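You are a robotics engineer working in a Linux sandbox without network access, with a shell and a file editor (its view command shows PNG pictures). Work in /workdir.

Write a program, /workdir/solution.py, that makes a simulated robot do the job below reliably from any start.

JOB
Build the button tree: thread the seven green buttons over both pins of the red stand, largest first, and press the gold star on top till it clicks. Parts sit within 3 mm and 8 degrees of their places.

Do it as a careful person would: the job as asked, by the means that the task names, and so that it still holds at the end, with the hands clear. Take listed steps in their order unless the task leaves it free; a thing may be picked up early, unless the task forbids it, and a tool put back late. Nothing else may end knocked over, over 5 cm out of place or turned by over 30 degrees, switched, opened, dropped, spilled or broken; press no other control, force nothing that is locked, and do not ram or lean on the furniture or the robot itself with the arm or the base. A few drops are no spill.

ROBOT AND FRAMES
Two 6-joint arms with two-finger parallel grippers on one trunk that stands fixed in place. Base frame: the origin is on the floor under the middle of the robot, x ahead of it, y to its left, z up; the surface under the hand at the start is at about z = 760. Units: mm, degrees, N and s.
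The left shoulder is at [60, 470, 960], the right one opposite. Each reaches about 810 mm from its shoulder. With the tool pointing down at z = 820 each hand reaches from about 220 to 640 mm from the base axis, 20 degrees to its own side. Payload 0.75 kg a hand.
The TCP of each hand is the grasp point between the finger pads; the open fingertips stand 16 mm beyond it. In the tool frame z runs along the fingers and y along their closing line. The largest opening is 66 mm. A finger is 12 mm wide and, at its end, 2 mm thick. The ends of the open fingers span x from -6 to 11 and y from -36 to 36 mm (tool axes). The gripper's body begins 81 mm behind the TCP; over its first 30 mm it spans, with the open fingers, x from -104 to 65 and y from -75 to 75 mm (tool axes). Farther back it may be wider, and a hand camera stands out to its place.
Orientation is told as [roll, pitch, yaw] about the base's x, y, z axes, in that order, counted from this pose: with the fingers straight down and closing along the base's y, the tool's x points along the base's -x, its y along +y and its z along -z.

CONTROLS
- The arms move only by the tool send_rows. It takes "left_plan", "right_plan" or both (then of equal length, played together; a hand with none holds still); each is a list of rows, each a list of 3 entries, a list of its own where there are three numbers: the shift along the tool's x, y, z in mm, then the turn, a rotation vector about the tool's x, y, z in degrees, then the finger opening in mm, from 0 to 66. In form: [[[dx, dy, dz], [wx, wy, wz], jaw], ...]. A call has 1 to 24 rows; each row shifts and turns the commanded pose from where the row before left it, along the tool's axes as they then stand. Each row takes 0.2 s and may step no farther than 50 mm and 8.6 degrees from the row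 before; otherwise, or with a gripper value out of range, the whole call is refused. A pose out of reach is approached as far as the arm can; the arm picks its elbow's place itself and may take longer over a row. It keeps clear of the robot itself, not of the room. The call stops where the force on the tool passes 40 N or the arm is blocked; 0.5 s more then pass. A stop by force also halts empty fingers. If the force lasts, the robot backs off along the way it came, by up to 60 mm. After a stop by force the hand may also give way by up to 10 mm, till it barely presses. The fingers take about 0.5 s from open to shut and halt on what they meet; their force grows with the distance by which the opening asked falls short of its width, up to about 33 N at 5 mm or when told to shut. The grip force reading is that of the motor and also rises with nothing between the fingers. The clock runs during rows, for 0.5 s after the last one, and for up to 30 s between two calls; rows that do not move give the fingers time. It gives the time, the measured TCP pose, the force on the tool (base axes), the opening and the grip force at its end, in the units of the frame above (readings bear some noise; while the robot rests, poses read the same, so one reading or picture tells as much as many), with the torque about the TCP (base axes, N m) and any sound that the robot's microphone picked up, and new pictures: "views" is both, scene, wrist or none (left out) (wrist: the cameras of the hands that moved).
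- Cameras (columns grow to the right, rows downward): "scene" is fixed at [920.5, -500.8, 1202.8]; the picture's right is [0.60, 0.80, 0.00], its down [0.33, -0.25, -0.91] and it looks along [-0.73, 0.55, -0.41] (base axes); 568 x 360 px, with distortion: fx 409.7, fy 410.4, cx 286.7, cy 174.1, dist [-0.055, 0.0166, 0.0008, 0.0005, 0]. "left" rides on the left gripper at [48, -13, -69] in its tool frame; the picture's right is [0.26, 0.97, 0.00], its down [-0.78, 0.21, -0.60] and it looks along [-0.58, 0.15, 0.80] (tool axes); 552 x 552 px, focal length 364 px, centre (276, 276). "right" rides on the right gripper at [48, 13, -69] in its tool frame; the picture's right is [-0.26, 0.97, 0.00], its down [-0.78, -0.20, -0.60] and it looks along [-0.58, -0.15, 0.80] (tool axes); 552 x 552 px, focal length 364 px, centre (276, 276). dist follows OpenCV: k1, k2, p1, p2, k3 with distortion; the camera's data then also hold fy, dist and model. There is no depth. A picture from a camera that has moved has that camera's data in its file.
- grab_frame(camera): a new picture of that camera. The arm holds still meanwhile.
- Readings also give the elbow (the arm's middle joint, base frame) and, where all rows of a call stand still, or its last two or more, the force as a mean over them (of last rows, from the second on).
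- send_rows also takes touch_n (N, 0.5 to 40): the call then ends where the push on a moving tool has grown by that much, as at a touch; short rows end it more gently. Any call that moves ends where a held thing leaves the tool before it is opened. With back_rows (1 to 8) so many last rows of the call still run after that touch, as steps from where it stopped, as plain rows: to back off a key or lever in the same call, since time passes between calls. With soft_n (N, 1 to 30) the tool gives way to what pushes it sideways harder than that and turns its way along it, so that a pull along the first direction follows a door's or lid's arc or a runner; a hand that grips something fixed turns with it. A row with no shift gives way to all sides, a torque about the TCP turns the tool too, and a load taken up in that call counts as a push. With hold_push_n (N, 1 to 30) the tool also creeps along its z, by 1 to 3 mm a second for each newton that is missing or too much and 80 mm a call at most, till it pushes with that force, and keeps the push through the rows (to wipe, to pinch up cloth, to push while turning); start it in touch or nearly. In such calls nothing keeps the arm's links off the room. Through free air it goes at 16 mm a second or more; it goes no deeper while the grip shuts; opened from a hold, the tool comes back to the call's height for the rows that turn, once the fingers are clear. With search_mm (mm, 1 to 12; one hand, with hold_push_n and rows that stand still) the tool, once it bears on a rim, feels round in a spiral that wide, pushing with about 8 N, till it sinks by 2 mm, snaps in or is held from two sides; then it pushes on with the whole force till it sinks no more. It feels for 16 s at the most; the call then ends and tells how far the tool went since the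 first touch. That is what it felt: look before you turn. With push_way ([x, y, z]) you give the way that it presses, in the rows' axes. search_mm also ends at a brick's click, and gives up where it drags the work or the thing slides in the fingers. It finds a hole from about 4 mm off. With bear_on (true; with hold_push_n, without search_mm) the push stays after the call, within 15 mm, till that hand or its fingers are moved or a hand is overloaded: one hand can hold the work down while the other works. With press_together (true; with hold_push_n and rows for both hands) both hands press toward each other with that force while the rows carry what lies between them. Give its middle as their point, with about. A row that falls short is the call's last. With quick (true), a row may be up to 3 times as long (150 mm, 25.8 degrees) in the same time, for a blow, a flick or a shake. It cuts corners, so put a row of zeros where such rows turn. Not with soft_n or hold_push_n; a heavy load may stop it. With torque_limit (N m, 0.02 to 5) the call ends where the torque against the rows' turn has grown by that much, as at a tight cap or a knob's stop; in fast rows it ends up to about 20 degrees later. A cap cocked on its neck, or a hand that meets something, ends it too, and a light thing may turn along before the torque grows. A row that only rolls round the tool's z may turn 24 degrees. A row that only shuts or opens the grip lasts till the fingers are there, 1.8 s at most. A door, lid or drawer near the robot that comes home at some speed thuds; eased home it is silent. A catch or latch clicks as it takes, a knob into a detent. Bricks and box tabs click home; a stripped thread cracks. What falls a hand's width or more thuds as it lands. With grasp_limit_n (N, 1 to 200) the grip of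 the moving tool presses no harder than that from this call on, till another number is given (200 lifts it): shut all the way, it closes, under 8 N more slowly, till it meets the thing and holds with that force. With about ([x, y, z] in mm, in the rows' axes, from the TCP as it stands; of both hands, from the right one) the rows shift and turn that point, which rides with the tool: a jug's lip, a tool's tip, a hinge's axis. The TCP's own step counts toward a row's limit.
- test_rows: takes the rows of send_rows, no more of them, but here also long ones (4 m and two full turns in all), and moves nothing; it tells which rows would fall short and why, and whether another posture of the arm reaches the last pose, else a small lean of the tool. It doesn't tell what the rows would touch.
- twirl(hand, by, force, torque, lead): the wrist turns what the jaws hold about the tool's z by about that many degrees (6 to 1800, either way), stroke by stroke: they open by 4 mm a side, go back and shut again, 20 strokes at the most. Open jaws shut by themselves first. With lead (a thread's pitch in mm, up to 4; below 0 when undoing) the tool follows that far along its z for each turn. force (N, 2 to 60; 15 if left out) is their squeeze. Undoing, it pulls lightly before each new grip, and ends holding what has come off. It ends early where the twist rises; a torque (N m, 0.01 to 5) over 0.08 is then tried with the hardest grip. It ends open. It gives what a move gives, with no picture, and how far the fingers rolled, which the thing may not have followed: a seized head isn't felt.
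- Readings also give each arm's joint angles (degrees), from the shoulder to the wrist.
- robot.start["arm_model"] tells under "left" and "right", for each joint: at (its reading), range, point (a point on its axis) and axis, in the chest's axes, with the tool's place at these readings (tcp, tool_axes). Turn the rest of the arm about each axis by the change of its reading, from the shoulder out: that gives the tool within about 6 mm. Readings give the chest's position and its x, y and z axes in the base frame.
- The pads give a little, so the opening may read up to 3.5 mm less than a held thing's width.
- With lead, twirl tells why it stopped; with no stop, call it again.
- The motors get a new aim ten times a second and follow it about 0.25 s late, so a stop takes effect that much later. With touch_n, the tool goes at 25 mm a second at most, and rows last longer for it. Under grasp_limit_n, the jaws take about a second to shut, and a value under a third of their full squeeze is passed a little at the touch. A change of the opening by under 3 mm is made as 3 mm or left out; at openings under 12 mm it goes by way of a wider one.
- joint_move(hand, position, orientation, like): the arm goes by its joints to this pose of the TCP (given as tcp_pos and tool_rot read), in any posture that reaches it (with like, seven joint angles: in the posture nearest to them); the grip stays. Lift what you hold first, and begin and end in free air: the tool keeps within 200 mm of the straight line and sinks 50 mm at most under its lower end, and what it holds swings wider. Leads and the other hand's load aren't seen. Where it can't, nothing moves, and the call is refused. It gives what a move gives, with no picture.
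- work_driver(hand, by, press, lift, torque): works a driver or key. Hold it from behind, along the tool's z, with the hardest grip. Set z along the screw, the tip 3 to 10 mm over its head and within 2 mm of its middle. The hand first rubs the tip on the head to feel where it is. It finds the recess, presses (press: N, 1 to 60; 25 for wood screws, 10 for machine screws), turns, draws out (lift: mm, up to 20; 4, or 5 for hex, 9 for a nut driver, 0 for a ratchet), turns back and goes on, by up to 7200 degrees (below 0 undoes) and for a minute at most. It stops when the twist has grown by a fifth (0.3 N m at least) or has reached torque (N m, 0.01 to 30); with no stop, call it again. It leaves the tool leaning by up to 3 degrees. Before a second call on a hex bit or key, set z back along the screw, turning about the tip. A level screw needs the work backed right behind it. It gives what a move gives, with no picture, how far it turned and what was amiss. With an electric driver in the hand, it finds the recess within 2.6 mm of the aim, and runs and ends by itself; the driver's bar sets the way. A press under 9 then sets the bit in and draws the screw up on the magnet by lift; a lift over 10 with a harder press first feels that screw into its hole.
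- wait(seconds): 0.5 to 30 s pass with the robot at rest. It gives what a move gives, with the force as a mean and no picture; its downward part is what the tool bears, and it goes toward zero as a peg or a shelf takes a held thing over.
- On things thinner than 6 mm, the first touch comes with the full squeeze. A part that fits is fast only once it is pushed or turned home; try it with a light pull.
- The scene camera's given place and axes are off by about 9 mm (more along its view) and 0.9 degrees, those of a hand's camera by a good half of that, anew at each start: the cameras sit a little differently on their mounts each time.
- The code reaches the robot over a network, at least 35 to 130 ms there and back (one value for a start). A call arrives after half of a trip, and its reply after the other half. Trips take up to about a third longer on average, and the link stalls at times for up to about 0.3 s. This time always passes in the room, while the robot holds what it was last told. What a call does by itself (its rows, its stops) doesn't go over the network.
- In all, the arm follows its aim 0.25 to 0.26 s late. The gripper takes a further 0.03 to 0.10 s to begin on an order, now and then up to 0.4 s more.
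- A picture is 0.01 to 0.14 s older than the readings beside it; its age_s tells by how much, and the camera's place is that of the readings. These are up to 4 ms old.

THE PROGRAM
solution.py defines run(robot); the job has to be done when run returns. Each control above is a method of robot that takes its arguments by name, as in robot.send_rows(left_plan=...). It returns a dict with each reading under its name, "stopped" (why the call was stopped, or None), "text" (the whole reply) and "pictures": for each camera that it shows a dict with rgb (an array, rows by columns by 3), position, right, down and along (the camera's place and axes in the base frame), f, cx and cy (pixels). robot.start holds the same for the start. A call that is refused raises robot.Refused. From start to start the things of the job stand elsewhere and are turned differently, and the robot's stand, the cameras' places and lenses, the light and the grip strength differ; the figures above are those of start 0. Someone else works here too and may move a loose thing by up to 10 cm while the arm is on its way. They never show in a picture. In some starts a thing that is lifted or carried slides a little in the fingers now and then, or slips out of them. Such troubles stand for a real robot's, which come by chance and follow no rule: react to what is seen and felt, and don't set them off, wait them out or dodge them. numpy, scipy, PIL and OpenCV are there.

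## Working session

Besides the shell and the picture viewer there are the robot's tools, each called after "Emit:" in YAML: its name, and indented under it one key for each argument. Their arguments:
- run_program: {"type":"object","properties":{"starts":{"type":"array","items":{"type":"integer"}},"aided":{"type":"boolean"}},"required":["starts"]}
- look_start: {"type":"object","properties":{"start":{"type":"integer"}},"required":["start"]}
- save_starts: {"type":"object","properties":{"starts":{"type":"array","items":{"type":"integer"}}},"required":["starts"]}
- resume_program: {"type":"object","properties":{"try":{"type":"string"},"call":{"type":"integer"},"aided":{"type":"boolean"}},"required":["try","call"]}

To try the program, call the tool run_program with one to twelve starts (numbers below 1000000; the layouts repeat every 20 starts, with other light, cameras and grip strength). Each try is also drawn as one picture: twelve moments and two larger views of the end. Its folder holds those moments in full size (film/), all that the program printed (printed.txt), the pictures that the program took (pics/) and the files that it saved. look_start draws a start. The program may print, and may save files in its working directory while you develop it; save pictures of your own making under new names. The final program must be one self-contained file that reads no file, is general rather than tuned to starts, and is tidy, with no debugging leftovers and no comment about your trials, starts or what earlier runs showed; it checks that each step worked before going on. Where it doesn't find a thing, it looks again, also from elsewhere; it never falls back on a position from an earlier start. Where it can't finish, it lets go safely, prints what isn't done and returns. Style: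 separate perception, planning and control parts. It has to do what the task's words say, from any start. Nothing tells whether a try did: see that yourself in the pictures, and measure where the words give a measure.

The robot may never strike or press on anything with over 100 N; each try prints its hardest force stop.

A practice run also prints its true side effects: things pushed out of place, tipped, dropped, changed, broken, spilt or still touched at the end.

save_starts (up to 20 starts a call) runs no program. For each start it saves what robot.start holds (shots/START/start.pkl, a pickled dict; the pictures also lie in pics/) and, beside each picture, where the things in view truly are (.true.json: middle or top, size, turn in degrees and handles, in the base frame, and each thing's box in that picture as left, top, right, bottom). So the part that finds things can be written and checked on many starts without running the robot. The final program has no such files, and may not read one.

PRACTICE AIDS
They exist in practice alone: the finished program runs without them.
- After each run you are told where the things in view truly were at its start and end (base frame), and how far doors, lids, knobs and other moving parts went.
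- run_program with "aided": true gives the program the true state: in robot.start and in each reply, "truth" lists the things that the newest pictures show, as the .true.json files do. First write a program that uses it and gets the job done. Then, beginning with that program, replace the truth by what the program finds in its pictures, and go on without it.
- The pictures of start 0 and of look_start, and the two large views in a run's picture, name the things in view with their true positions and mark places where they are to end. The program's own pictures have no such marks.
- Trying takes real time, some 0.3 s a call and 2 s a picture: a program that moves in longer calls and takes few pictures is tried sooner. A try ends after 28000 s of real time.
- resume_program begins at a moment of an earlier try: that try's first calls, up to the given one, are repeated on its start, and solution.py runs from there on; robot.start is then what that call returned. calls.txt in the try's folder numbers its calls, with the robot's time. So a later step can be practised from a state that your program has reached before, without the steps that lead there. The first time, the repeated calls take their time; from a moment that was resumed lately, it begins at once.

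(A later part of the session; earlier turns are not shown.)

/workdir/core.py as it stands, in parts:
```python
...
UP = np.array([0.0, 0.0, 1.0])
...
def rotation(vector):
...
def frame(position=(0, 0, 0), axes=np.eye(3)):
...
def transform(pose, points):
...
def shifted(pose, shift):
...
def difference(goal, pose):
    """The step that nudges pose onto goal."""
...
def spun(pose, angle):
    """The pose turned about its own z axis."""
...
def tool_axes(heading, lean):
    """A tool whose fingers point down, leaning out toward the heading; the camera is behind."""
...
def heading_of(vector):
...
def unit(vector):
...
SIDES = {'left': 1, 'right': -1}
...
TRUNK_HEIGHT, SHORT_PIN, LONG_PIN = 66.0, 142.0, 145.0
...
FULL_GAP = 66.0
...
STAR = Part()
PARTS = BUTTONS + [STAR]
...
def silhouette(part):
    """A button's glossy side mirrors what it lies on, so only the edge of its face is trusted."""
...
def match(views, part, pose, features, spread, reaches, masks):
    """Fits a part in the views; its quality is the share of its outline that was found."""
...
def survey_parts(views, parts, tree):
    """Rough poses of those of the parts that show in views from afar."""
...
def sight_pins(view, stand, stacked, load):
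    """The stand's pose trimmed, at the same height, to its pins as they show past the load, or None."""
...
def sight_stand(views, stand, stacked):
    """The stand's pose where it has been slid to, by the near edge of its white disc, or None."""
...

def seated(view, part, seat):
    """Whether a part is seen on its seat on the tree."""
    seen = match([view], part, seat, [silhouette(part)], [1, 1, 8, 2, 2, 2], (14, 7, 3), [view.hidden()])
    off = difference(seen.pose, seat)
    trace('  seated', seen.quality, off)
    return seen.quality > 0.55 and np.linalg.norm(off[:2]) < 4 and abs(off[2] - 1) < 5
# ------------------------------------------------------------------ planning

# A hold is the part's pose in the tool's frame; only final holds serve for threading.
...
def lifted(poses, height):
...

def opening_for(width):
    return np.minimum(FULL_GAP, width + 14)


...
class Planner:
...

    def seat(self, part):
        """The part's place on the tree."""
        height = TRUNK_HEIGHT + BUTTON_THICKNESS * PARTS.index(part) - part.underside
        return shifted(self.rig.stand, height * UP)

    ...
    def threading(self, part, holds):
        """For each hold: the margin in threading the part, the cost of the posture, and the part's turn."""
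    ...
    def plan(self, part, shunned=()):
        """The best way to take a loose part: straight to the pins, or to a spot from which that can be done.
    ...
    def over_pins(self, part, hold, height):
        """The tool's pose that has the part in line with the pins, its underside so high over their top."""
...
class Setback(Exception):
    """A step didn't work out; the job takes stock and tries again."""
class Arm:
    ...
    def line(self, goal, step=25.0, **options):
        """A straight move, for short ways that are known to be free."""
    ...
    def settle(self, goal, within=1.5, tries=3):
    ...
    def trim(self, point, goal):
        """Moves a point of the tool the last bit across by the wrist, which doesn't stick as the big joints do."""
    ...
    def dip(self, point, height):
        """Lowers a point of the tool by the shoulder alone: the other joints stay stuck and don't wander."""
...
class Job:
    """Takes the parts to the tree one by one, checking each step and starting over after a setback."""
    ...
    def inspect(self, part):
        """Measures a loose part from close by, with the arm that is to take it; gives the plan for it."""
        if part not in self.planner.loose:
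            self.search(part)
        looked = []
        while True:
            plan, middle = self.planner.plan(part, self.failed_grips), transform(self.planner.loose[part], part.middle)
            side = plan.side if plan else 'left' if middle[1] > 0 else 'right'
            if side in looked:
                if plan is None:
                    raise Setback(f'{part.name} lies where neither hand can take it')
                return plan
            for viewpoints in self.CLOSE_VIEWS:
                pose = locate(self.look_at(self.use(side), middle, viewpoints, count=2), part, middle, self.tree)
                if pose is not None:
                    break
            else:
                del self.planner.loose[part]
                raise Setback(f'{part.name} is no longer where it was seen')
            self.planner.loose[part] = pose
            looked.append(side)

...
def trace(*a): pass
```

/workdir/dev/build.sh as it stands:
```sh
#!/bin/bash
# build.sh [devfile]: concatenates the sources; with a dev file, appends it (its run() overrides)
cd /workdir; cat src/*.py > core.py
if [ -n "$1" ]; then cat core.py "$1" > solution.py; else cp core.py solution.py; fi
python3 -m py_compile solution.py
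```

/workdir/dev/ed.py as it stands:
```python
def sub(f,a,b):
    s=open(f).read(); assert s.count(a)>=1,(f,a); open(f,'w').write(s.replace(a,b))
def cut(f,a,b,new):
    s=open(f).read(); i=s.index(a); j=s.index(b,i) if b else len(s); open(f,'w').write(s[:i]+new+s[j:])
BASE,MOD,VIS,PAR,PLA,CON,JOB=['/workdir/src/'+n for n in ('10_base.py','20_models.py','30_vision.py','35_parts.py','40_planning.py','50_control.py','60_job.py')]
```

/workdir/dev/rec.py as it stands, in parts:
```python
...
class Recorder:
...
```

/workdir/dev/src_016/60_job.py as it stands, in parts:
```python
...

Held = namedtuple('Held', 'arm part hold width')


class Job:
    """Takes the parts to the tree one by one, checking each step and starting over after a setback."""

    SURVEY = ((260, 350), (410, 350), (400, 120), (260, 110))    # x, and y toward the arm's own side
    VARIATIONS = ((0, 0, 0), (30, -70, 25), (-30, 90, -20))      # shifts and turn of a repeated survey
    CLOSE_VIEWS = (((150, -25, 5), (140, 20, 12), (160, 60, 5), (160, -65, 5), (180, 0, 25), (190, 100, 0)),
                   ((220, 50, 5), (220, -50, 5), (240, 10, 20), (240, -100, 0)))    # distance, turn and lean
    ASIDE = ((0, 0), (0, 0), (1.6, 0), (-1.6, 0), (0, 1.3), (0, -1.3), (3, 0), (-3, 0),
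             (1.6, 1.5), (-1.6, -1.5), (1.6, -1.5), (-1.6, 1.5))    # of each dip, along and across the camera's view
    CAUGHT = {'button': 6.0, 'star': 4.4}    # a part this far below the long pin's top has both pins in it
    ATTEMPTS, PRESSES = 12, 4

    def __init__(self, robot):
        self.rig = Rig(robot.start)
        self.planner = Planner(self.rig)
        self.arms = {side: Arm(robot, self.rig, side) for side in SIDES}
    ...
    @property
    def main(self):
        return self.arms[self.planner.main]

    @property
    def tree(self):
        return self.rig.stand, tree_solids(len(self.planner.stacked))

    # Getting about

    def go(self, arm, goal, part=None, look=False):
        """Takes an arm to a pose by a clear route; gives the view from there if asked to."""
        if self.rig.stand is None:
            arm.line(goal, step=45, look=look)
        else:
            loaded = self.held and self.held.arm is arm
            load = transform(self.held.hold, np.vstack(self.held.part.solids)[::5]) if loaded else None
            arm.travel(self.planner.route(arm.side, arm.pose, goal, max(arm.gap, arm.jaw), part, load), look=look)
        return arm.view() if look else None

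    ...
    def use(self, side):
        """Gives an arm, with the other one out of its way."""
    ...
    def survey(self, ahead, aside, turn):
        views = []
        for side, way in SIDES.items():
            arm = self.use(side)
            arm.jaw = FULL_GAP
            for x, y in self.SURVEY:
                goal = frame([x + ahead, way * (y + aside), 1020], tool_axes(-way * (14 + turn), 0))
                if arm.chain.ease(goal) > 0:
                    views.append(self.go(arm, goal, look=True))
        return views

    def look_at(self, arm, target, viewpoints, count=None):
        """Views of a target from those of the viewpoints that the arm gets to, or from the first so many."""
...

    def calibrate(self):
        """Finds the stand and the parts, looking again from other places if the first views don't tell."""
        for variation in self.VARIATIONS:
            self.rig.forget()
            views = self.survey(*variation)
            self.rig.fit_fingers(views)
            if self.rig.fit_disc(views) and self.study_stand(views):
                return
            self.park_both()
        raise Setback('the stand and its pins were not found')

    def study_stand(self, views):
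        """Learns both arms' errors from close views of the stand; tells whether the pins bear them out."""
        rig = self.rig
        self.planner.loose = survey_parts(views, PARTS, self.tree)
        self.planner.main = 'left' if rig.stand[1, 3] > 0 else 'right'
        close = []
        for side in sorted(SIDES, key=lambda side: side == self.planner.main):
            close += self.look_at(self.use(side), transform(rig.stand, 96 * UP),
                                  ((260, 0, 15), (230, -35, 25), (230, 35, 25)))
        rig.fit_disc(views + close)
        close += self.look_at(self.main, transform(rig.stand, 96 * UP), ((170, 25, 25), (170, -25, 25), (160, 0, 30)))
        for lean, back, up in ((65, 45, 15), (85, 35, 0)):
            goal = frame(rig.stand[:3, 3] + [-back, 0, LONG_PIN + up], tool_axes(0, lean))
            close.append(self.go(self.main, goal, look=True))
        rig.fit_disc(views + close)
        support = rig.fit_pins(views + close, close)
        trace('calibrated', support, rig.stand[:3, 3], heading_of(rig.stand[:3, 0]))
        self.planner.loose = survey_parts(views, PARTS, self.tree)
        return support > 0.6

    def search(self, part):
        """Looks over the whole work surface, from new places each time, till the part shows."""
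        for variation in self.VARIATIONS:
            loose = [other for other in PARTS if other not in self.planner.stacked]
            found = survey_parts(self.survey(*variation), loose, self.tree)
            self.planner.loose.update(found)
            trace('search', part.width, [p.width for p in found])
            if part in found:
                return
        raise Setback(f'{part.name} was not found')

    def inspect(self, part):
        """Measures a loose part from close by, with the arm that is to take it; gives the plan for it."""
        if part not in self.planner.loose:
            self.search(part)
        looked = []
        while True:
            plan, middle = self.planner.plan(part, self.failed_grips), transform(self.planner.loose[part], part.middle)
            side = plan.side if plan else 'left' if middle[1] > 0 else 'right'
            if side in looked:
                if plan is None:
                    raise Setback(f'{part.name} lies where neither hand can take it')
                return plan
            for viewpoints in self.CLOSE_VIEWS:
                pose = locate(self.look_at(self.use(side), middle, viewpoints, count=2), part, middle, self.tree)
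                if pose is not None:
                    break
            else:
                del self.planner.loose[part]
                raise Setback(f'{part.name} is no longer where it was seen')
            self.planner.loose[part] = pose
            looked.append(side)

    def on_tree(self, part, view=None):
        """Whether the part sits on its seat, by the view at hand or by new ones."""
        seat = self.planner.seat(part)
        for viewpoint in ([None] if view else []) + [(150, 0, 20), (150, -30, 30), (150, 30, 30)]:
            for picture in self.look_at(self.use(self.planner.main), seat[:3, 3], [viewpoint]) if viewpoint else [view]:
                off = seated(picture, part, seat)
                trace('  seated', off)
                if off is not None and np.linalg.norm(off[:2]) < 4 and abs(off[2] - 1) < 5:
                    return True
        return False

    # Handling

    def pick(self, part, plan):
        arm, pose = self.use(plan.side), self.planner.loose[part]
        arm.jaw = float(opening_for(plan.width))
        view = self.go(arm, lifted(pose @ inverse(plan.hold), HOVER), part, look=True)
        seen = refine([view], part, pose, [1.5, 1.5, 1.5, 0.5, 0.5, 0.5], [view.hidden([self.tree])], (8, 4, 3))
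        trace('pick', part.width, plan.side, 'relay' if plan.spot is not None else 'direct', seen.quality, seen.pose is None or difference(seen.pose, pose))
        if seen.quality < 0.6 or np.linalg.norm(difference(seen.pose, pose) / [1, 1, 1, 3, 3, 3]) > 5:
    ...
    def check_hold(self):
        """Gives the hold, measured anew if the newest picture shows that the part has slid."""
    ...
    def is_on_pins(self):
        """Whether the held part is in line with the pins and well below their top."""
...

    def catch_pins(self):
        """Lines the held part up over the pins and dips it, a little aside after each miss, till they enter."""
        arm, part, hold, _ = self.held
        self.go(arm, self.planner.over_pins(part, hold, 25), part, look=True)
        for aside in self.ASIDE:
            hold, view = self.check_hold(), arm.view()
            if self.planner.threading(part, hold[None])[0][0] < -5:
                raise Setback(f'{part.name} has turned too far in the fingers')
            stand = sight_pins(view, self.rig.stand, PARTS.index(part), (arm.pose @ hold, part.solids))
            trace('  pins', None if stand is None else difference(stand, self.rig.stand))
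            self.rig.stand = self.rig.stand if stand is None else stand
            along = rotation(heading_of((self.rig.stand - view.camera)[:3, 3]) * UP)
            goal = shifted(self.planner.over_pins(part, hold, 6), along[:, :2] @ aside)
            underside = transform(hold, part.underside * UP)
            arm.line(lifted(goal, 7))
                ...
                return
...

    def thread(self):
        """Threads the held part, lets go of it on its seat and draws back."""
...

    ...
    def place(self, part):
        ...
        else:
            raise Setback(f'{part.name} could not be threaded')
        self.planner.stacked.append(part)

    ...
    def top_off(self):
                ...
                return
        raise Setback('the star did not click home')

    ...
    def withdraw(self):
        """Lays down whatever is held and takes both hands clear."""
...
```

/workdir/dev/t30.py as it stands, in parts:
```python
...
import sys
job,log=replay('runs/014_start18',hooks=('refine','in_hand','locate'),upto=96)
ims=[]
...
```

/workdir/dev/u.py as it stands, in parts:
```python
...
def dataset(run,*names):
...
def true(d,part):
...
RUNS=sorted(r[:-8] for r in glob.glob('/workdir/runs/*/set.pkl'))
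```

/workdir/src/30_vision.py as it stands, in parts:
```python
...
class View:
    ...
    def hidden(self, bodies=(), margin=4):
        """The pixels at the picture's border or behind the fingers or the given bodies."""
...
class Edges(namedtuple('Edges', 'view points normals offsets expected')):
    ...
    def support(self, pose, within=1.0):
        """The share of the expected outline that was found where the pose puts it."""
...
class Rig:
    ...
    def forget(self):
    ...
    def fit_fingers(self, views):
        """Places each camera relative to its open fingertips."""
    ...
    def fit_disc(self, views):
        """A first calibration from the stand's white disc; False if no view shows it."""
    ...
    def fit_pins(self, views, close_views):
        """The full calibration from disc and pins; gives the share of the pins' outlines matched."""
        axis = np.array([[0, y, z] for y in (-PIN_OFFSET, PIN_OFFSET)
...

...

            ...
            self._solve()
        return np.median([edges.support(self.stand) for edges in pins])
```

```bash
cd /workdir/dev; python3 - <<'E'
from ed import *
sub(VIS,"gives the share of the pins' outlines matched.","gives the share of the pins' outline matched in each close view.")
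sub(VIS,"        return np.median([edges.support(self.stand) for edges in pins])\n","        return [edges.support(self.stand) for edges in pins]\n")
sub(JOB,'''Held = namedtuple('Held', 'arm part hold width')

''','''Held = namedtuple('Held', 'arm part hold width')


class Impasse(Exception):
    """The job can't be finished."""

''')
sub(JOB,"    VARIATIONS = ((0, 0, 0), (30, -70, 25), (-30, 90, -20))      # shifts and turn of a repeated survey",
        "    VARIATIONS = ((0, 0, 0), (30, -70, 25), (-30, 90, -20), (60, -20, -35), (0, -110, 0))    # its shifts and turn")
sub(JOB,'''            arm = self.use(side)
            arm.jaw = FULL_GAP
            for x, y in self.SURVEY:''','''            arm = self.use(side)
            if not self.holds_part(arm):
                arm.jaw = FULL_GAP
            for x, y in self.SURVEY:''')
sub(JOB,'''            loaded = self.held and self.held.arm is arm
            load = transform(self.held.hold, np.vstack(self.held.part.solids)[::5]) if loaded else None
''','''            load = transform(self.held.hold, np.vstack(self.held.part.solids)[::5]) if self.holds_part(arm) else None
''')
sub(JOB,'''    # Getting about
''','''    def holds_part(self, arm):
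        return self.held is not None and self.held.arm is arm

    # Getting about
''')
cut(JOB,'    def calibrate(self):','    def inspect(self, part):','''    def calibrate(self):
        """Finds the stand and the parts, looking again from other places if the first views don't tell."""
        for variation in self.VARIATIONS:
            try:
                self.rig.forget()
                self.study_stand(self.survey(*variation))
                return
            except Setback as setback:
                print(f'Looking again: {setback}.')
                trace('SETBACK', setback)
                self.withdraw()
        raise Impasse('the stand and its pins were not found')

    def study_stand(self, views):
        """Learns both arms' errors from the survey and from ever closer views of the stand."""
        rig = self.rig
        rig.fit_fingers(views)
        if not rig.fit_disc(views):
            raise Setback('the stand does not show')
        self.planner.loose = survey_parts(views, PARTS, self.tree)
        close = []
        for side in sorted(SIDES, key=lambda side: side == self.planner.choose_main()):
            close += self.look_at(self.use(side), transform(rig.stand, 96 * UP), self.STAND_VIEWS[0])
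        rig.fit_disc(views + close)
        close += self.look_at(self.main, transform(rig.stand, 96 * UP), self.STAND_VIEWS[1])
        for lean, back, up in ((65, 45, 15), (85, 35, 0)):
            goal = frame(rig.stand[:3, 3] + [-back, 0, LONG_PIN + up], tool_axes(0, lean))
            close.append(self.go(self.main, goal, look=True))
        rig.fit_disc(views + close)
        supports = rig.fit_pins(views + close, close)
        trace('calibrated', np.median(supports), supports[-1], rig.stand[:3, 3], heading_of(rig.stand[:3, 0]))
        if np.median(supports) < 0.6:
            raise Setback('the pins do not show clearly')
        self.planner.loose = survey_parts(views, PARTS, self.tree)
        if supports[-1] < 0.4:
            self.find_stand()

    def find_stand(self):
        """Looks for the stand from above, for when its pins aren't where they were."""
        for variation in self.VARIATIONS:
            stand = sight_stand(self.survey(*variation), self.rig.stand, len(self.planner.stacked))
            trace('find_stand', None if stand is None else difference(stand, self.rig.stand))
            if stand is not None:
                self.rig.stand = stand
                return
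        raise Impasse('the stand is no longer to be seen')

    def search(self, part):
        """Looks over the whole work surface, from new places each time, till the part shows."""
        for variation in self.VARIATIONS:
            loose = [other for other in PARTS if other not in self.planner.stacked]
            found = survey_parts(self.survey(*variation), loose, self.tree)
            self.planner.loose.update(found)
            trace('search', part.width, [p.width for p in found])
            if part in found:
                return
        raise Impasse(f'{part.name} is nowhere to be seen')

''')
sub(JOB,"    CLOSE_VIEWS = (","""    STAND_VIEWS = (((260, 0, 15), (230, -35, 25), (230, 35, 25)),
                   ((170, 25, 25), (170, -25, 25), (160, 0, 30)))    # distance, turn and lean
    CLOSE_VIEWS = (""")
sub(JOB,"(240, -100, 0)))    # distance, turn and lean","(240, -100, 0)))")
sub(PLA,'''    def seat(self, part):''','''    def choose_main(self):
        """The arm on the stand's side does the threading."""
        self.main = 'left' if self.rig.stand[1, 3] > 0 else 'right'
        return self.main

    def seat(self, part):''')
cut(JOB,'    def on_tree(self, part, view=None):','    # Handling','''    def on_tree(self, part, view=None):
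        """Whether the part sits on its seat, by the view at hand or by new ones."""
        seat = self.planner.seat(part)
        if view and seated(view, part, seat):
            return True
        return any(seated(view, part, seat) for viewpoint in self.SEAT_VIEWS
                   for view in self.look_at(self.use(self.planner.main), seat[:3, 3], [viewpoint]))

''')
sub(JOB,"    ASIDE = (","    SEAT_VIEWS = ((150, 0, 20), (150, -30, 30), (150, 30, 30))\n    ASIDE = (")
cut(JOB,'    def catch_pins(self):','    def thread(self):','''    def sight_pins(self):
        """Brings the hold and the stand's pose up to date from the newest picture; tells whether the pins showed."""
        hold, (arm, part, _, _) = self.check_hold(), self.held
        stand = sight_pins(arm.view(), self.rig.stand, PARTS.index(part), (arm.pose @ hold, part.solids))
        trace('  pins', None if stand is None else difference(stand, self.rig.stand))
        if stand is not None:
            self.rig.stand = stand
        return stand is not None

    def check_reach(self):
        arm, part, hold, _ = self.held
        if self.planner.threading(part, hold[None])[0][0] < -5:
            raise Setback(f'{part.name} cannot be threaded as it is held')

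    def hover(self):
        """Carries the held part over the pins; tells whether they show there."""
        arm, part, hold, _ = self.held
        self.check_reach()
        self.go(self.use(arm.side), self.planner.over_pins(part, hold, 25), part, look=True)
        return self.sight_pins()

    def catch_pins(self):
        """Lines the held part up over the pins and dips it, a little aside after each miss, till they enter."""
        if not self.hover():
            self.find_stand()
            self.hover()
        for aside in self.ASIDE:
            self.check_reach()
            arm, part, hold, _ = self.held
            along = rotation(heading_of((self.rig.stand - arm.view().camera)[:3, 3]) * UP)
            goal = shifted(self.planner.over_pins(part, hold, 6), along[:, :2] @ aside)
            underside = transform(hold, part.underside * UP)
            arm.line(lifted(goal, 7))
            arm.settle(goal, within=1.2 if part is STAR else 2.0, tries=4)
            arm.trim(underside, transform(goal, underside))
            trace('  trimmed', difference(arm.pose @ hold, goal @ hold)[:3])
            arm.dip(underside, self.rig.stand[2, 3] + LONG_PIN - 12)
            trace('  dip', self.ASIDE.index(aside), difference(arm.pose @ hold, self.planner.over_pins(part, hold, 0) @ hold), arm.force)
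            if self.is_on_pins():
                return
            arm.line(lifted(goal, 19), look=True)
            self.sight_pins()
        raise Setback(f'{self.held.part.name} did not go onto the pins')

''')
sub(JOB,"raise Setback(f'{part.name} could not be threaded')","raise Impasse(f'{part.name} could not be threaded')")
sub(JOB,"raise Setback('the star did not click home')","raise Impasse('the star did not click home')")
E
sed -n '/def place/,$p' ../src/60_job.py
```

```text
    def place(self, part):
        """Gets a part onto the tree, by way of the board where one hold doesn't serve for it all."""
        self.failed_grips = []
        for attempt in range(self.ATTEMPTS):
            try:
                self.recover()
                if attempt % 4 == 3:
                    self.planner.loose.pop(part, None)    # takes stock of all that lies about
                if attempt and part not in self.planner.loose and self.on_tree(part):
                    break
                plan = self.inspect(part)
                self.pick(part, plan)
                if plan.spot is not None:
                    self.set_down(plan.spot)
                    continue
                self.thread()
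                if self.on_tree(part, self.main.view()):
                    break
            except Setback as setback:
                print(f'Trying again: {setback}.')
                trace('SETBACK', setback)
        else:
            raise Impasse(f'{part.name} could not be threaded')
        self.planner.stacked.append(part)

    def press_star(self):
        """Presses on the star's shoulders, a fingertip on each, till it clicks."""
        arm, corner = self.main, np.array([FINGER_TIP_X[1], 0, FINGER_TIP_Z])
        goal = self.planner.pressing(corner)
        arm.jaw = 22.0
        self.go(arm, lifted(goal, 25))
        arm.settle(lifted(goal, 6), within=1.2)
        try:
            arm.line(lifted(goal, -1), step=3, learn=False)
            arm.press(range(6, 35, 4))
        finally:
            arm.line(lifted(goal, HOVER), learn=False)

    def top_off(self):
        """Puts the star on and presses it till it has clicked and is seen in its place."""
        for _ in range(self.PRESSES):
            if STAR not in self.planner.stacked:
                self.main.clicks = 0
                self.place(STAR)
            try:
                self.press_star()
            except Setback as setback:
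                print(f'Checking the star: {setback}.')
            if not self.on_tree(STAR):
                self.planner.stacked.remove(STAR)
            elif self.main.clicks:
                return
        raise Impasse('the star did not click home')

    def build(self):
        self.calibrate()
        for part in BUTTONS:
            self.place(part)
        self.top_off()

    def withdraw(self):
        """Lays down whatever is held and takes both hands clear."""
        for _ in range(3):
            try:
                self.recover()
                self.park_both()
                return
            except Setback as setback:
                print(f'While withdrawing: {setback}.')


def run(robot):
    job = Job(robot)
    try:
        job.build()
        print('Done: the seven buttons are threaded and the star has clicked home.')
    except Setback as setback:
        missing = [part.name for part in PARTS if part not in job.planner.stacked]
        print(f'Not done: {setback}. Not on the tree: {", ".join(missing) or "nothing"}.')
    finally:
        job.withdraw()
```

```bash
cd /workdir/dev; python3 - <<'E'
from ed import *
sub(PLA,"        self.main = 'left' if self.rig.stand[1, 3] > 0 else 'right'\n        return self.main\n","        self.main = side_of(self.rig.stand[:3, 3])\n")
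sub(PLA,"def opening_for(width):","def side_of(point):\n    return 'left' if point[1] > 0 else 'right'\n\n\ndef opening_for(width):")
sub(JOB,"side = plan.side if plan else 'left' if middle[1] > 0 else 'right'","side = plan.side if plan else side_of(middle)")
sub(JOB,"""        close = []
        for side in sorted(SIDES, key=lambda side: side == self.planner.choose_main()):""","""        self.planner.choose_main()
        close = []
        for side in sorted(SIDES, key=lambda side: side == self.planner.main):""")
sub(JOB,"                self.rig.stand = stand\n                return\n","                self.rig.stand = stand\n                self.planner.choose_main()\n                return\n")
sub(JOB,"        if self.planner.threading(part, hold[None])[0][0] < -5:","        if arm is not self.main or self.planner.threading(part, hold[None])[0][0] < -5:")
sub(JOB,"    def sight_pins(self):","    def take_bearings(self):")
sub(JOB,"self.sight_pins()","self.take_bearings()")
sub(JOB,"""    except Setback as setback:
        missing = [part.name for part in PARTS if part not in job.planner.stacked]
        print(f'Not done: {setback}. Not""","""    except (Impasse, Setback) as trouble:
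        missing = [part.name for part in PARTS if part not in job.planner.stacked]
        print(f'Not done: {trouble}. Not""")
E
cd ..; dev/build.sh; echo "def trace(*a): pass" >> core.py
cat > dev/t47.py <<'E'
from u import *
Q={}
for run in RUNS:
    if '014_start18' in run: continue
    for d in dataset(run,'seated'):
        view,part,seat=d['a']; t=true(d,part); log=[]; core.trace=lambda *a: log.append(a)
        ok=seated(view,part,seat); there=t is not None and abs(t['centre'][2]-(931 if part is STAR else 840+10*PARTS.index(part)))<9
        Q.setdefault((part.width,there),[]).append((log[0][1],ok,np.linalg.norm(log[0][2][:2]),log[0][2][2]))
for k in sorted(Q): q=np.array(Q[k]); print(k,len(q),'ok',int(q[:,1].sum()),'quality',np.percentile(q[:,0],[0,10,50,100]),'xy',q[:,2].max().round(1),'z',q[:,3].min().round(1),q[:,3].max().round(1))
E
python3 dev/t47.py 2>&1 | tail -18
```

```text
(24, False) 3 ok 0 quality [0.06 0.07 0.11 0.15] xy 1.0 z -2.1 3.3
(24, True) 54 ok 54 quality [0.56 0.67 0.89 0.97] xy 1.9 z 0.7 3.5
(25, False) 3 ok 0 quality [0.33 0.35 0.41 0.57] xy 0.8 z -7.8 -6.5
(25, True) 27 ok 27 quality [0.74 0.79 0.91 1.  ] xy 0.9 z -1.1 0.8
(30, False) 3 ok 0 quality [0.34 0.37 0.46 0.57] xy 1.2 z -8.4 -7.0
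(30, True) 27 ok 27 quality [0.71 0.73 0.8  0.95] xy 1.1 z -1.6 0.7
(35, False) 3 ok 0 quality [0.1  0.11 0.17 0.33] xy 0.7 z -7.1 -0.2
(35, True) 27 ok 27 quality [0.57 0.69 0.77 0.89] xy 1.6 z -1.2 1.0
(40, False) 3 ok 0 quality [0.19 0.19 0.22 0.54] xy 1.9 z -6.1 1.7
(40, True) 27 ok 27 quality [0.7  0.73 0.79 0.94] xy 1.2 z -0.8 1.7
(46, False) 3 ok 0 quality [0.3  0.35 0.56 0.6 ] xy 3.2 z -6.3 -4.6
(46, True) 27 ok 26 quality [0.54 0.61 0.75 0.82] xy 1.6 z -2.2 1.8
(52, False) 3 ok 0 quality [0.   0.12 0.58 0.66] xy 4.2 z -6.0 -3.9
(52, True) 27 ok 27 quality [0.65 0.71 0.78 0.92] xy 1.9 z -0.9 2.1
(58, False) 3 ok 0 quality [0.04 0.06 0.13 0.14] xy 0.8 z 4.3 7.3
(58, True) 28 ok 28 quality [0.76 0.82 0.93 0.95] xy 1.3 z -1.4 1.6
```

```bash
cd /workdir; cat > dev/t47.py <<'E'
from u import *
Q={}
for run in RUNS:
    if '014_start18' in run: continue
    for d in dataset(run,'seated'):
        view,part,seat=d['a']; t=true(d,part); there=t is not None and abs(t['centre'][2]-(931 if part is STAR else 840+10*PARTS.index(part)))<9
        tests=[(part,seat,there)]
        k=PARTS.index(part)
        if there and k<6: tests.append((PARTS[k+1],shifted(seat,10*UP),False))
        for p,s,th in tests:
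            log=[]; core.trace=lambda *a: log.append(a); seated(view,p,s); off=log[0][2][:3]; ray=unit((s-view.camera)[:3,3])
            Q.setdefault((p.width,th),[]).append((log[0][1],np.linalg.norm(np.cross(off,ray)),off[2],np.linalg.norm(off[:2])))
for k in sorted(Q):
    q=np.array(Q[k]); g=q[q[:,0]>.5]
    print(k,len(q),'over .5:',len(g),*(('across',np.percentile(g[:,1],[0,10,90,100]).round(1),'z',g[:,2].min().round(1),g[:,2].max().round(1),'best',g[:,0].max().round(2),'passing now',np.sum((g[:,0]>.55)&(g[:,3]<4)&(abs(g[:,2]-1)<5))) if len(g) else ()))
E
python3 dev/t47.py 2>&1 | tail -18
```

```text
(24, False) 3 over .5: 0
(24, True) 54 over .5: 54 across [0.3 0.6 2.4 3.2] z 0.7 3.5 best 0.97 passing now 54
(25, False) 30 over .5: 10 across [3.8 4.1 5.8 6.5] z -7.9 -4.4 best 0.59 passing now 0
(25, True) 27 over .5: 27 across [0.1 0.2 0.9 1.2] z -1.1 0.8 best 1.0 passing now 27
(30, False) 30 over .5: 5 across [4.7 4.8 7.1 7.4] z -8.4 -5.5 best 0.57 passing now 0
(30, True) 27 over .5: 27 across [0.2 0.4 1.  1.5] z -1.6 0.7 best 0.95 passing now 27
(35, False) 30 over .5: 14 across [4.3 4.6 6.2 6.7] z -7.1 -3.5 best 0.67 passing now 1
(35, True) 27 over .5: 27 across [0.3 0.3 0.9 1.6] z -1.2 1.0 best 0.89 passing now 27
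(40, False) 30 over .5: 19 across [3.3 4.  5.6 6. ] z -6.7 3.6 best 0.63 passing now 4
(40, True) 27 over .5: 27 across [0.4 0.4 1.  1.3] z -0.8 1.7 best 0.94 passing now 27
(46, False) 30 over .5: 15 across [3.4 4.5 5.9 6.3] z -6.4 -2.5 best 0.72 passing now 4
(46, True) 27 over .5: 27 across [0.1 0.5 1.6 2.3] z -2.2 1.8 best 0.82 passing now 26
(52, False) 31 over .5: 9 across [4.9 5.2 6.2 6.4] z -6.0 -0.7 best 0.88 passing now 1
(52, True) 27 over .5: 27 across [0.2 0.4 1.4 1.6] z -0.9 2.1 best 0.92 passing now 27
(58, False) 3 over .5: 0
(58, True) 28 over .5: 28 across [0.1 0.4 1.3 1.8] z -1.4 1.6 best 0.95 passing now 28
```

```bash
cd /workdir/dev; python3 - <<'E'
from ed import *
cut(PAR,'def seated(view, part, seat):',None,'''def seated(view, part, seat):
    """Whether a part is seen on its seat; the button under it looks much the same, but lower in the picture."""
    seen = match([view], part, seat, [silhouette(part)], [1, 1, 8, 2, 2, 2], (14, 7, 3), [view.hidden()])
    off, ray = (seen.pose - seat)[:3, 3], unit((seat - view.camera)[:3, 3])
    trace('  seated', seen.quality, off, np.linalg.norm(np.cross(off, ray)))
    near = np.linalg.norm(np.cross(off, ray)) < (4.5 if part is STAR else 2.8) and np.linalg.norm(off) < 6.5
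    return near and seen.quality > 0.5
''')
E
cat > x6.py <<'E'


import sys; sys.path.insert(0,'/workdir/dev'); import rec as _rec, ck as _ck
np.set_printoptions(precision=1,suppress=True,linewidth=200)
_R=[None]; _done=set()
def trace(*a):
    with open('trace.txt','a') as f: print(_R[0].n if _R[0] else '',*[round(float(x),2) if isinstance(x,float) else x for x in a],file=f)
_run=run
_catch=Job.catch_pins
def _c(job):
    """Practice only: falsifies the remembered stand pose, as if the stand had been moved."""
    k=PARTS.index(job.held.part)
    if k in (0,3,7) and k not in _done:
        _done.add(k); job.rig.stand=spun(shifted(job.rig.stand,{0:[-20,55,0],3:[10,-14,0],7:[15,70,0]}[k]),3); trace('STAGED SHIFT',k)
    _catch(job)
Job.catch_pins=_c
_on=Job.on_tree
def _o(job,part,view=None):
    r=_on(job,part,view)
    if view and part is not STAR and PARTS.index(part) in (1,2,4):
        for vp in job.SEAT_VIEWS:
            for v in job.look_at(job.main,job.planner.seat(part)[:3,3],[vp]):
                trace('EXTRA',part.width,seated(v,part,job.planner.seat(part)))
    return r
Job.on_tree=_o
def run(robot):
    _R[0]=_rec.Recorder(robot); _run(_R[0])
E
cd ..; dev/build.sh dev/x6.py
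```

```text
(no output)
```

Emit:
run_program:
  starts: [3,9,12,18]
  aided: true

```text
start 3: the program ran to its end; ended at 640 s after 297 calls; force stops 0; side effects: none; picture: runs/018_start3/film.png
truly, at the start (base frame, mm): jumbo button middle [370.0, 53.0, 774.0], turned -20.0 degrees; jumbo button middle [474.0, 196.0, 774.0], turned -157.0 degrees; jumbo button middle [326.0, 156.0, 774.0], turned -166.0 degrees; jumbo button middle [317.0, -77.0, 773.0], turned 19.0 degrees; jumbo button middle [389.0, 134.0, 774.0], turned 160.0 degrees; jumbo button middle [536.0, -28.0, 771.0], turned 140.0 degrees; jumbo button middle [408.0, 218.0, 774.0], turned -57.0 degrees; star topper middle [334.0, -252.0, 775.0], turned -179.0 degrees; tree stand middle [465.0, 50.0, 842.0], turned -90.0 degrees; button tree board middle [425.0, 50.0, 769.0], turned -90.0 degrees; foam square sheet middle [639.0, 230.0, 763.0], turned -73.0 degrees; paper top hat middle [681.0, 51.0, 764.0], turned -3.0 degrees; white card scrap middle [695.0, 51.0, 762.0], its own corners [[665.0, 114.0, 762.0], [660.0, -13.0, 762.0], [733.0, -12.0, 762.0], [731.0, 115.0, 762.0]], 100% lying open
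truly, at the end (base frame, mm): jumbo button middle [464.0, 51.0, 840.0], turned -91.0 degrees; jumbo button middle [464.0, 51.0, 850.0], turned -91.0 degrees; jumbo button middle [464.0, 51.0, 860.0], turned 89.0 degrees; jumbo button middle [464.0, 51.0, 870.0], turned 89.0 degrees; jumbo button middle [465.0, 51.0, 880.0], turned 89.0 degrees; jumbo button middle [465.0, 51.0, 890.0], turned 89.0 degrees; jumbo button middle [465.0, 51.0, 900.0], turned 89.0 degrees; star topper middle [465.0, 51.0, 931.0], turned 93.0 degrees; snow stamp middle [585.0, -470.0, 773.0], turned -88.0 degrees; joy stamp middle [640.0, -445.0, 773.0], turned -85.0 degrees; noel stamp middle [635.0, -510.0, 773.0], turned -98.0 degrees
Trying again: the left arm was stopped (stopped in row 6 (left hand): the held thing left the tool).
Done: the seven buttons are threaded and the star has clicked home.

start 9: the program ran to its end; ended at 599 s after 282 calls; force stops 0; side effects: none; picture: runs/018_start9/film.png
truly, at the start (base frame, mm): jumbo button middle [329.0, -111.0, 774.0], turned 80.0 degrees; jumbo button middle [391.0, 72.0, 774.0], turned -51.0 degrees; jumbo button middle [257.0, -21.0, 771.0], turned 49.0 degrees; jumbo button middle [290.0, -437.0, 774.0], turned 103.0 degrees; jumbo button middle [472.0, -2.0, 774.0], turned -164.0 degrees; jumbo button middle [407.0, -368.0, 774.0], turned -31.0 degrees; jumbo button middle [353.0, 153.0, 774.0], turned -76.0 degrees; star topper middle [492.0, -78.0, 775.0], turned 74.0 degrees; tree stand middle [415.0, -150.0, 842.0], turned -90.0 degrees; button tree board middle [375.0, -150.0, 769.0], turned -90.0 degrees; foam square sheet middle [589.0, 30.0, 763.0], turned -73.0 degrees; paper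 top hat middle [631.0, -149.0, 764.0], turned -3.0 degrees; white card scrap middle [645.0, -149.0, 762.0], its own corners [[614.0, -86.0, 762.0], [610.0, -213.0, 762.0], [683.0, -212.0, 762.0], [681.0, -85.0, 762.0]], 100% lying open; clear tape runner cap middle [678.0, -31.0, 768.0], turned 46.0 degrees
truly, at the end (base frame, mm): jumbo button middle [415.0, -150.0, 840.0], turned 90.0 degrees; jumbo button middle [415.0, -150.0, 850.0], turned -90.0 degrees; jumbo button middle [415.0, -150.0, 860.0], turned -90.0 degrees; jumbo button middle [415.0, -150.0, 870.0], turned -89.0 degrees; jumbo button middle [415.0, -150.0, 880.0], turned -89.0 degrees; jumbo button middle [415.0, -150.0, 890.0], turned -89.0 degrees; jumbo button middle [415.0, -149.0, 900.0], turned -90.0 degrees; star topper middle [415.0, -150.0, 931.0], turned 96.0 degrees; tree stand middle [415.0, -149.0, 842.0], turned -90.0 degrees; button tree board middle [375.0, -150.0, 769.0], turned -90.0 degrees; red card front middle [595.0, 465.0, 760.0], turned -87.0 degrees; snow stamp middle [535.0, -670.0, 773.0], turned -88.0 degrees; joy stamp middle [590.0, -645.0, 773.0], turned -85.0 degrees
Done: the seven buttons are threaded and the star has clicked home.

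start 12: the program ran to its end; ended at 703 s after 343 calls; force stops 0; side effects: none; picture: runs/018_start12/film.png
truly, at the start (base frame, mm): jumbo button middle [363.0, -235.0, 772.0], turned 22.0 degrees; jumbo button middle [425.0, 228.0, 774.0], turned -115.0 degrees; jumbo button middle [439.0, 140.0, 774.0], turned 40.0 degrees; jumbo button middle [361.0, -21.0, 771.0], turned -124.0 degrees; jumbo button middle [383.0, -118.0, 774.0], turned 113.0 degrees; jumbo button middle [445.0, -4.0, 774.0], turned -130.0 degrees; jumbo button middle [362.0, 201.0, 770.0], turned -92.0 degrees; star topper middle [434.0, -179.0, 779.0], turned -136.0 degrees; tree stand middle [515.0, 50.0, 842.0], turned -90.0 degrees; button tree board middle [475.0, 50.0, 769.0], turned -90.0 degrees
truly, at the end (base frame, mm): jumbo button middle [516.0, 52.0, 840.0], turned 90.0 degrees; jumbo button middle [516.0, 52.0, 850.0], turned -90.0 degrees; jumbo button middle [516.0, 52.0, 860.0], turned 90.0 degrees; jumbo button middle [516.0, 52.0, 870.0], turned -90.0 degrees; jumbo button middle [516.0, 52.0, 880.0], turned 90.0 degrees; jumbo button middle [516.0, 52.0, 890.0], turned -91.0 degrees; jumbo button middle [515.0, 52.0, 900.0], turned 89.0 degrees; star topper middle [515.0, 52.0, 931.0], turned 86.0 degrees; snow stamp middle [635.0, -470.0, 773.0], turned -88.0 degrees
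Trying again: the star did not go onto the pins.
Done: the seven buttons are threaded and the star has clicked home.

start 18: the program ran to its end; ended at 653 s after 300 calls; force stops 0; side effects: none; picture: runs/018_start18/film.png
truly, at the start (base frame, mm): jumbo button middle [493.0, -260.0, 771.0], turned -45.0 degrees; jumbo button middle [430.0, 252.0, 774.0], turned -134.0 degrees; jumbo button middle [463.0, -117.0, 774.0], turned -161.0 degrees; jumbo button middle [300.0, -270.0, 774.0], turned 61.0 degrees; jumbo button middle [495.0, 24.0, 770.0], turned -76.0 degrees; jumbo button middle [485.0, 114.0, 772.0], turned -86.0 degrees; jumbo button middle [361.0, -105.0, 774.0], turned 6.0 degrees; star topper middle [295.0, 43.0, 779.0], turned 17.0 degrees; tree stand middle [415.0, 0.0, 842.0], turned -90.0 degrees; button tree board middle [375.0, 0.0, 769.0], turned -90.0 degrees; foam square sheet middle [589.0, 180.0, 763.0], turned -73.0 degrees; paper top hat middle [631.0, 1.0, 764.0], turned -3.0 degrees; white card scrap middle [645.0, 1.0, 762.0], its own corners [[615.0, 64.0, 762.0], [610.0, -63.0, 762.0], [683.0, -62.0, 762.0], [681.0, 65.0, 762.0]], 100% lying open; clear tape runner cap middle [678.0, 119.0, 768.0], turned 46.0 degrees
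truly, at the end (base frame, mm): jumbo button middle [415.0, 1.0, 840.0], turned -89.0 degrees; jumbo button middle [415.0, 1.0, 850.0], turned -89.0 degrees; jumbo button middle [415.0, 1.0, 860.0], turned 91.0 degrees; jumbo button middle [415.0, 1.0, 870.0], turned -89.0 degrees; jumbo button middle [415.0, 1.0, 880.0], turned 91.0 degrees; jumbo button middle [415.0, 0.0, 890.0], turned 91.0 degrees; jumbo button middle [415.0, 0.0, 900.0], turned -89.0 degrees; star topper middle [415.0, 0.0, 931.0], turned 96.0 degrees; snow stamp middle [535.0, -520.0, 773.0], turned -88.0 degrees; joy stamp middle [590.0, -495.0, 773.0], turned -85.0 degrees; noel stamp middle [585.0, -560.0, 773.0], turned -98.0 degrees; red card front middle [595.0, 615.0, 760.0], turned -87.0 degrees
truly, parts that move: heat tool switch slides from 0 (shut) to 12 (open) mm: 0 at the start, 0 to 0 on the way, 0 at the end
Done: the seven buttons are threaded and the star has clicked home.
```

```bash
cd /workdir; for s in 3 9 12 18; do echo "== $s"; grep -E "STAGED|find_stand|SETBACK|pins None|ROUTE" runs/018_start$s/trace.txt | cut -c1-60 | tr '\n' ';'; echo; grep -B1 EXTRA runs/018_start$s/trace.txt | grep seated | awk '{printf "%s/%s ", $3, $NF}'; echo; done; sed -n '/STAGED SHIFT 7/,$p' runs/018_start12/trace.txt | cut -c1-110 | head -60
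```

```text
== 3
32 STAGED SHIFT 0;33   pins None;42 find_stand [ 19.9 -54.9  -0.   -0.    0.   -0. ];110 STAGED SHIFT 3;112   pins None;116 SETBACK the left arm was stopped (stopped in row 6 (left;141   pins None;150 find_stand [-9.9 14.4 -0.   0.   0.   0. ];264 STAGED SHIFT 7;266   pins None;275 find_stand [-14.7 -70.5  -0.    0.    0.    0. ];
0.68/0.54 0.87/0.56 0.82/0.68 0.8/0.57 0.89/0.83 0.81/0.65 0.74/0.71 0.93/0.7 0.85/0.5 
== 9
26 ROUTE 2.06 [ 316.4 -111.5  847.1] [ 321.1 -126.1  842. ] ;27 ROUTE 2.48 [ 320.6 -126.4  838.6] [ 331.7 -104.5  823.4] ;35 STAGED SHIFT 0;35 ROUTE 2.48 [ 332.2 -102.9  820.7] [399.  -86.4 957.9] -0.;36   pins None;46 find_stand [ 19.8 -55.2  -0.    0.    0.    0. ];114 STAGED SHIFT 3;116   pins None;126 find_stand [-9.6 13.6 -0.   0.   0.   0. ];251 STAGED SHIFT 7;253   pins None;263 find_stand [-14.8 -69.1  -0.    0.    0.    0. ];
0.81/1.5 0.89/1.0 0.71/1.22 0.77/0.69 0.78/0.96 0.75/0.52 0.77/1.19 0.76/0.74 0.9/0.95 
== 12
46 STAGED SHIFT 0;47   pins None;56 find_stand [ 19.8 -55.6   0.    0.    0.    0. ];109 ROUTE 2.42 [477.8  66.4 911.6] [359.2  -3.8 834.7] 32.52;116 STAGED SHIFT 3;117   pins None;126 find_stand [-10.4  14.4   0.    0.    0.    0. ];227 STAGED SHIFT 7;229   pins None;238 find_stand [-15.6 -70.2   0.    0.    0.    0. ];307 SETBACK the star did not go onto the pins;
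0.81/1.05 0.93/0.33 0.77/1.18 0.8/0.98 0.91/1.37 0.75/0.94 0.8/0.13 0.9/0.23 0.86/0.42 
== 18
33 STAGED SHIFT 0;34   pins None;44 find_stand [ 19.9 -54.9  -0.    0.    0.    0. ];129 STAGED SHIFT 3;131   pins None;141 find_stand [-8.8 13.9  0.   0.   0.   0. ];169 ROUTE 2.26 [305.6  74.5 830.3] [309.9  24.3 859.3] 35.69;264 STAGED SHIFT 7;266   pins None;276 find_stand [-14.8 -70.4   0.    0.    0.    0. ];
0.7/0.91 0.84/0.9 0.7/0.66 0.77/0.2 0.78/0.48 0.78/0.47 0.82/0.95 0.78/0.83 0.85/1.15 
227 STAGED SHIFT 7
229   hold [-0.2  0.2  0.6 -1.1  0.5 -0.9]
229   pins None
238 stand 1.53 [(10, 1.0), (26, 1.0)]
238 find_stand [-15.6 -70.2   0.    0.    0.    0. ]
240   hold [-0.1  0.2  0.3 -0.2  0.1  0.2]
240   pins [-0.2  0.5 -0.  -0.  -0.   0.1]
246   trimmed [-2.3 -0.7 -1.1]
247   dip 0 [-1.1 -1.1  3.6  1.5 -1.2 -0.2] [-5.4  8.8  9.5]
248   hold [-0.1  0.1  0.2  0.  -0.3  0.1]
248   pins [-0.1 -0.2 -0.   0.  -0.   0.1]
251   trimmed [ 0.1  0.5 -0.9]
252   dip 0 [ 2.3  1.4  3.4  0.9 -0.8 -0.3] [-3.4  4.4 10.5]
253   hold [ 0.   0.1  0.3 -0.5 -0.7  0. ]
253   pins [ 0.   0.1  0.  -0.   0.   0. ]
255   trimmed [ 0.2 -0.2 -1. ]
256   dip 2 [ 2.3  0.1  3.3  1.2 -0.6 -0.3] [-6.2  7.2 10.3]
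257   hold [-0.1  0.1  0.2 -0.3 -0.3 -0. ]
257   pins [-0.1 -0.  -0.   0.  -0.  -0.2]
261   trimmed [-0.   0.  -0.4]
262   dip 3 [ 0.2 -1.1  3.3  0.9 -0.7 -0. ] [-5.2  6.6 10.9]
263   hold [-0.1 -0.1  0.2  0.6 -0.1  0.3]
263   pins [-0.2 -0.1 -0.   0.  -0.  -0.2]
266   trimmed [ 0.4  0.1 -0.6]
267   dip 4 [ 1.6  1.6  3.3  1.2 -1.1 -0.1] [-5.2  7.2 12.5]
268   hold [ 0.1  0.1  0.2 -0.4 -0.7  0.1]
268   pins [ 0.1 -0.  -0.   0.   0.  -0.4]
273   trimmed [-0.4  0.1 -0.7]
274   dip 5 [ 0.4 -1.3  3.2  1.1 -0.8 -0. ] [-4.8  6.6 10.9]
275   hold [ 0.1  0.1  0.1 -0.6 -0.6 -0. ]
275   pins [ 0.1 -0.  -0.   0.   0.  -0.4]
278   trimmed [-0.2  0.2 -1.1]
279   dip 6 [ 5.6 -0.   3.2  1.1 -0.6 -0.1] [-7.5  8.6  8.8]
280   hold [-0.1 -0.   0.1 -0.  -0.2  0. ]
280   pins [ 0.2 -0.1 -0.   0.   0.  -0.4]
282   trimmed [ 0.1 -0.2  0.4]
283   dip 7 [-3.3 -0.4  0.4  0.9 -0.5  0. ] [-5.7 10.   9. ]
284   hold [ 0.   0.1  0.1 -0.3 -0.4 -0. ]
284   pins [-0.1  0.1 -0.   0.  -0.  -0.3]
287   trimmed [-0.7  0.7 -1.9]
288   dip 8 [ 1.2  2.8  3.   0.5 -0.4 -0.2] [-6.3  5.8  9.9]
289   hold [ 0.   0.   0.1 -0.1 -0.5  0.1]
289   pins [ 0.1 -0.2 -0.   0.   0.  -0.2]
294   trimmed [-0.  -0.4 -0.7]
295   dip 9 [-0.7 -3.4  0.4  0.7 -0.7 -0. ] [-5.5  9.   8. ]
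296   hold [ 0.1  0.   0.2 -0.2 -0.8  0.1]
296   pins [-0.3  0.1 -0.  -0.  -0.  -0.2]
299   trimmed [-0.5 -0.4 -0.3]
300   dip 10 [ 2.  -2.5  3.1  1.  -1.  -0. ] [-6.1  9.  11. ]
301   hold [ 6.6 -1.5 -0.4  1.5  0.1 -0.4]
301   pins [-0.1 -0.1 -0.   0.  -0.  -0.3]
305   trimmed [ 0.2 -0.7  0.4]
306   dip 11 [-1.2  0.8  1.5  0.4 -0.2 -0.2] [-4.1  4.4  8.9]
307   hold [ 0.2 -0.2 -0.2 -0.1  0.1 -0.3]
307   pins [ 0.1 -0.  -0.   0.   0.  -0.3]
307 SETBACK the star did not go onto the pins
318 pick 24 left direct 0.83 [-0.9  0.3  0.3  1.4 -0.4  0.2]
321   reach [ 0.2  0.3  0.3  0.   0.1 -0. ]
322   grip 23.3
323   hold [ 0.6 -0.1 -0.5 -0.4 -1.  -0.2]
```

```bash
cd /workdir; for s in 3 9 12 18; do echo "== $s"; grep -E "STAGED|  pins \[|dip|calibrated" runs/018_start$s/trace.txt | python3 -c "
import sys,re
o=[]
for l in sys.stdin:
    if 'STAGED' in l: o.append('| +3')
    elif 'pins' in l: o.append(re.search(r'\[(.*)\]',l).group(1).split()[-1])
    elif 'dip' in l: o.append('d')
    else: o.append('cal '+l.split()[-1])
print(' '.join(o))"; done
cat > dev/t48.py <<'E'
import sys,glob,pickle,numpy as np
for d in sorted(glob.glob('runs/01[2346]_start*')):
    f=open(d+'/rec.pkl','rb'); star=stand=None; hist=[]
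    while True:
        try: name,k,r=pickle.load(f)
        except EOFError: break
        if not isinstance(r,dict): continue
        for t in r.get('truth',[]):
            if t['name']=='tree stand': stand=t['yaw']
            if t['name']=='star topper' and abs(t['centre'][2]-932)<3 and stand is not None:
                v=round((t['yaw']-stand+90)%180-90,1)
                if not hist or hist[-1]!=v: hist.append(v)
    print(d[5:].replace('start',''),hist[-4:],end='; ')
E
python3 dev/t48.py
```

```text
== 3
cal 0.41 | +3 -2. d -1. d 0.1 d 0.1 d | +3 -1.4 d -1.8 d -0.7 d -0.5 d | +3 -0.2 d
== 9
cal 0.91 | +3 -0. d 0. d 0.1 d -0.2 d | +3 -1.4 d -3.2 d -0.3 d -0.1 d 0.4 d -0.1 d -0.3 d 0.2 d -0.2 d 0. d | +3 -0.1 d
== 12
cal 0.55 | +3 -1.4 d -1.3 d -0.6 d | +3 -2.9 d -0.3 d 0.4 d 0.2 d -1. d | +3 0.1 d 0.1 d 0. d -0.2 d -0.2 d -0.4 d -0.4 d -0.4 d -0.3 d -0.2 d -0.2 d -0.3 d -0.3 -0. d
== 18
cal -1.52 | +3 -2. d 0.5 d -0.2 d | +3 -1.7 d -1.3 d -0. d -0. d 0.4 d 0.5 d | +3 -0.3 d
012_0 [-2.0, -4.0]; 012_2 [1.0, 3.0]; 012_3 [-2.0, -1.0]; 012_4 [-3.0, -4.0]; 012_5 [0.0, -1.0]; 012_6 [8.0, 5.0]; 013_10 [-1.0, 0.0, -1.0]; 013_11 [0.0]; 013_6 [-2.0, -1.0]; 013_7 [1.0, -3.0]; 013_8 [-2.0, -1.0]; 013_9 [1.0]; 014_12 [1.0, 0.0, 6.0]; 014_13 [2.0]; 014_14 [0.0, -1.0]; 014_15 [1.0, 2.0]; 014_16 []; 014_17 [-2.0, -1.0]; 014_18 []; 014_19 [1.0, 2.0]; 016_1021 [2.0, -1.0]; 016_16 [3.0, 1.0]; 016_18 [2.0]; 016_2302 [-1.0]; 016_30407 [3.0, 2.0]; 016_4513 [-3.0, -4.0]; 016_56609 [-5.0]; 016_712345 [0.0]; 
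```

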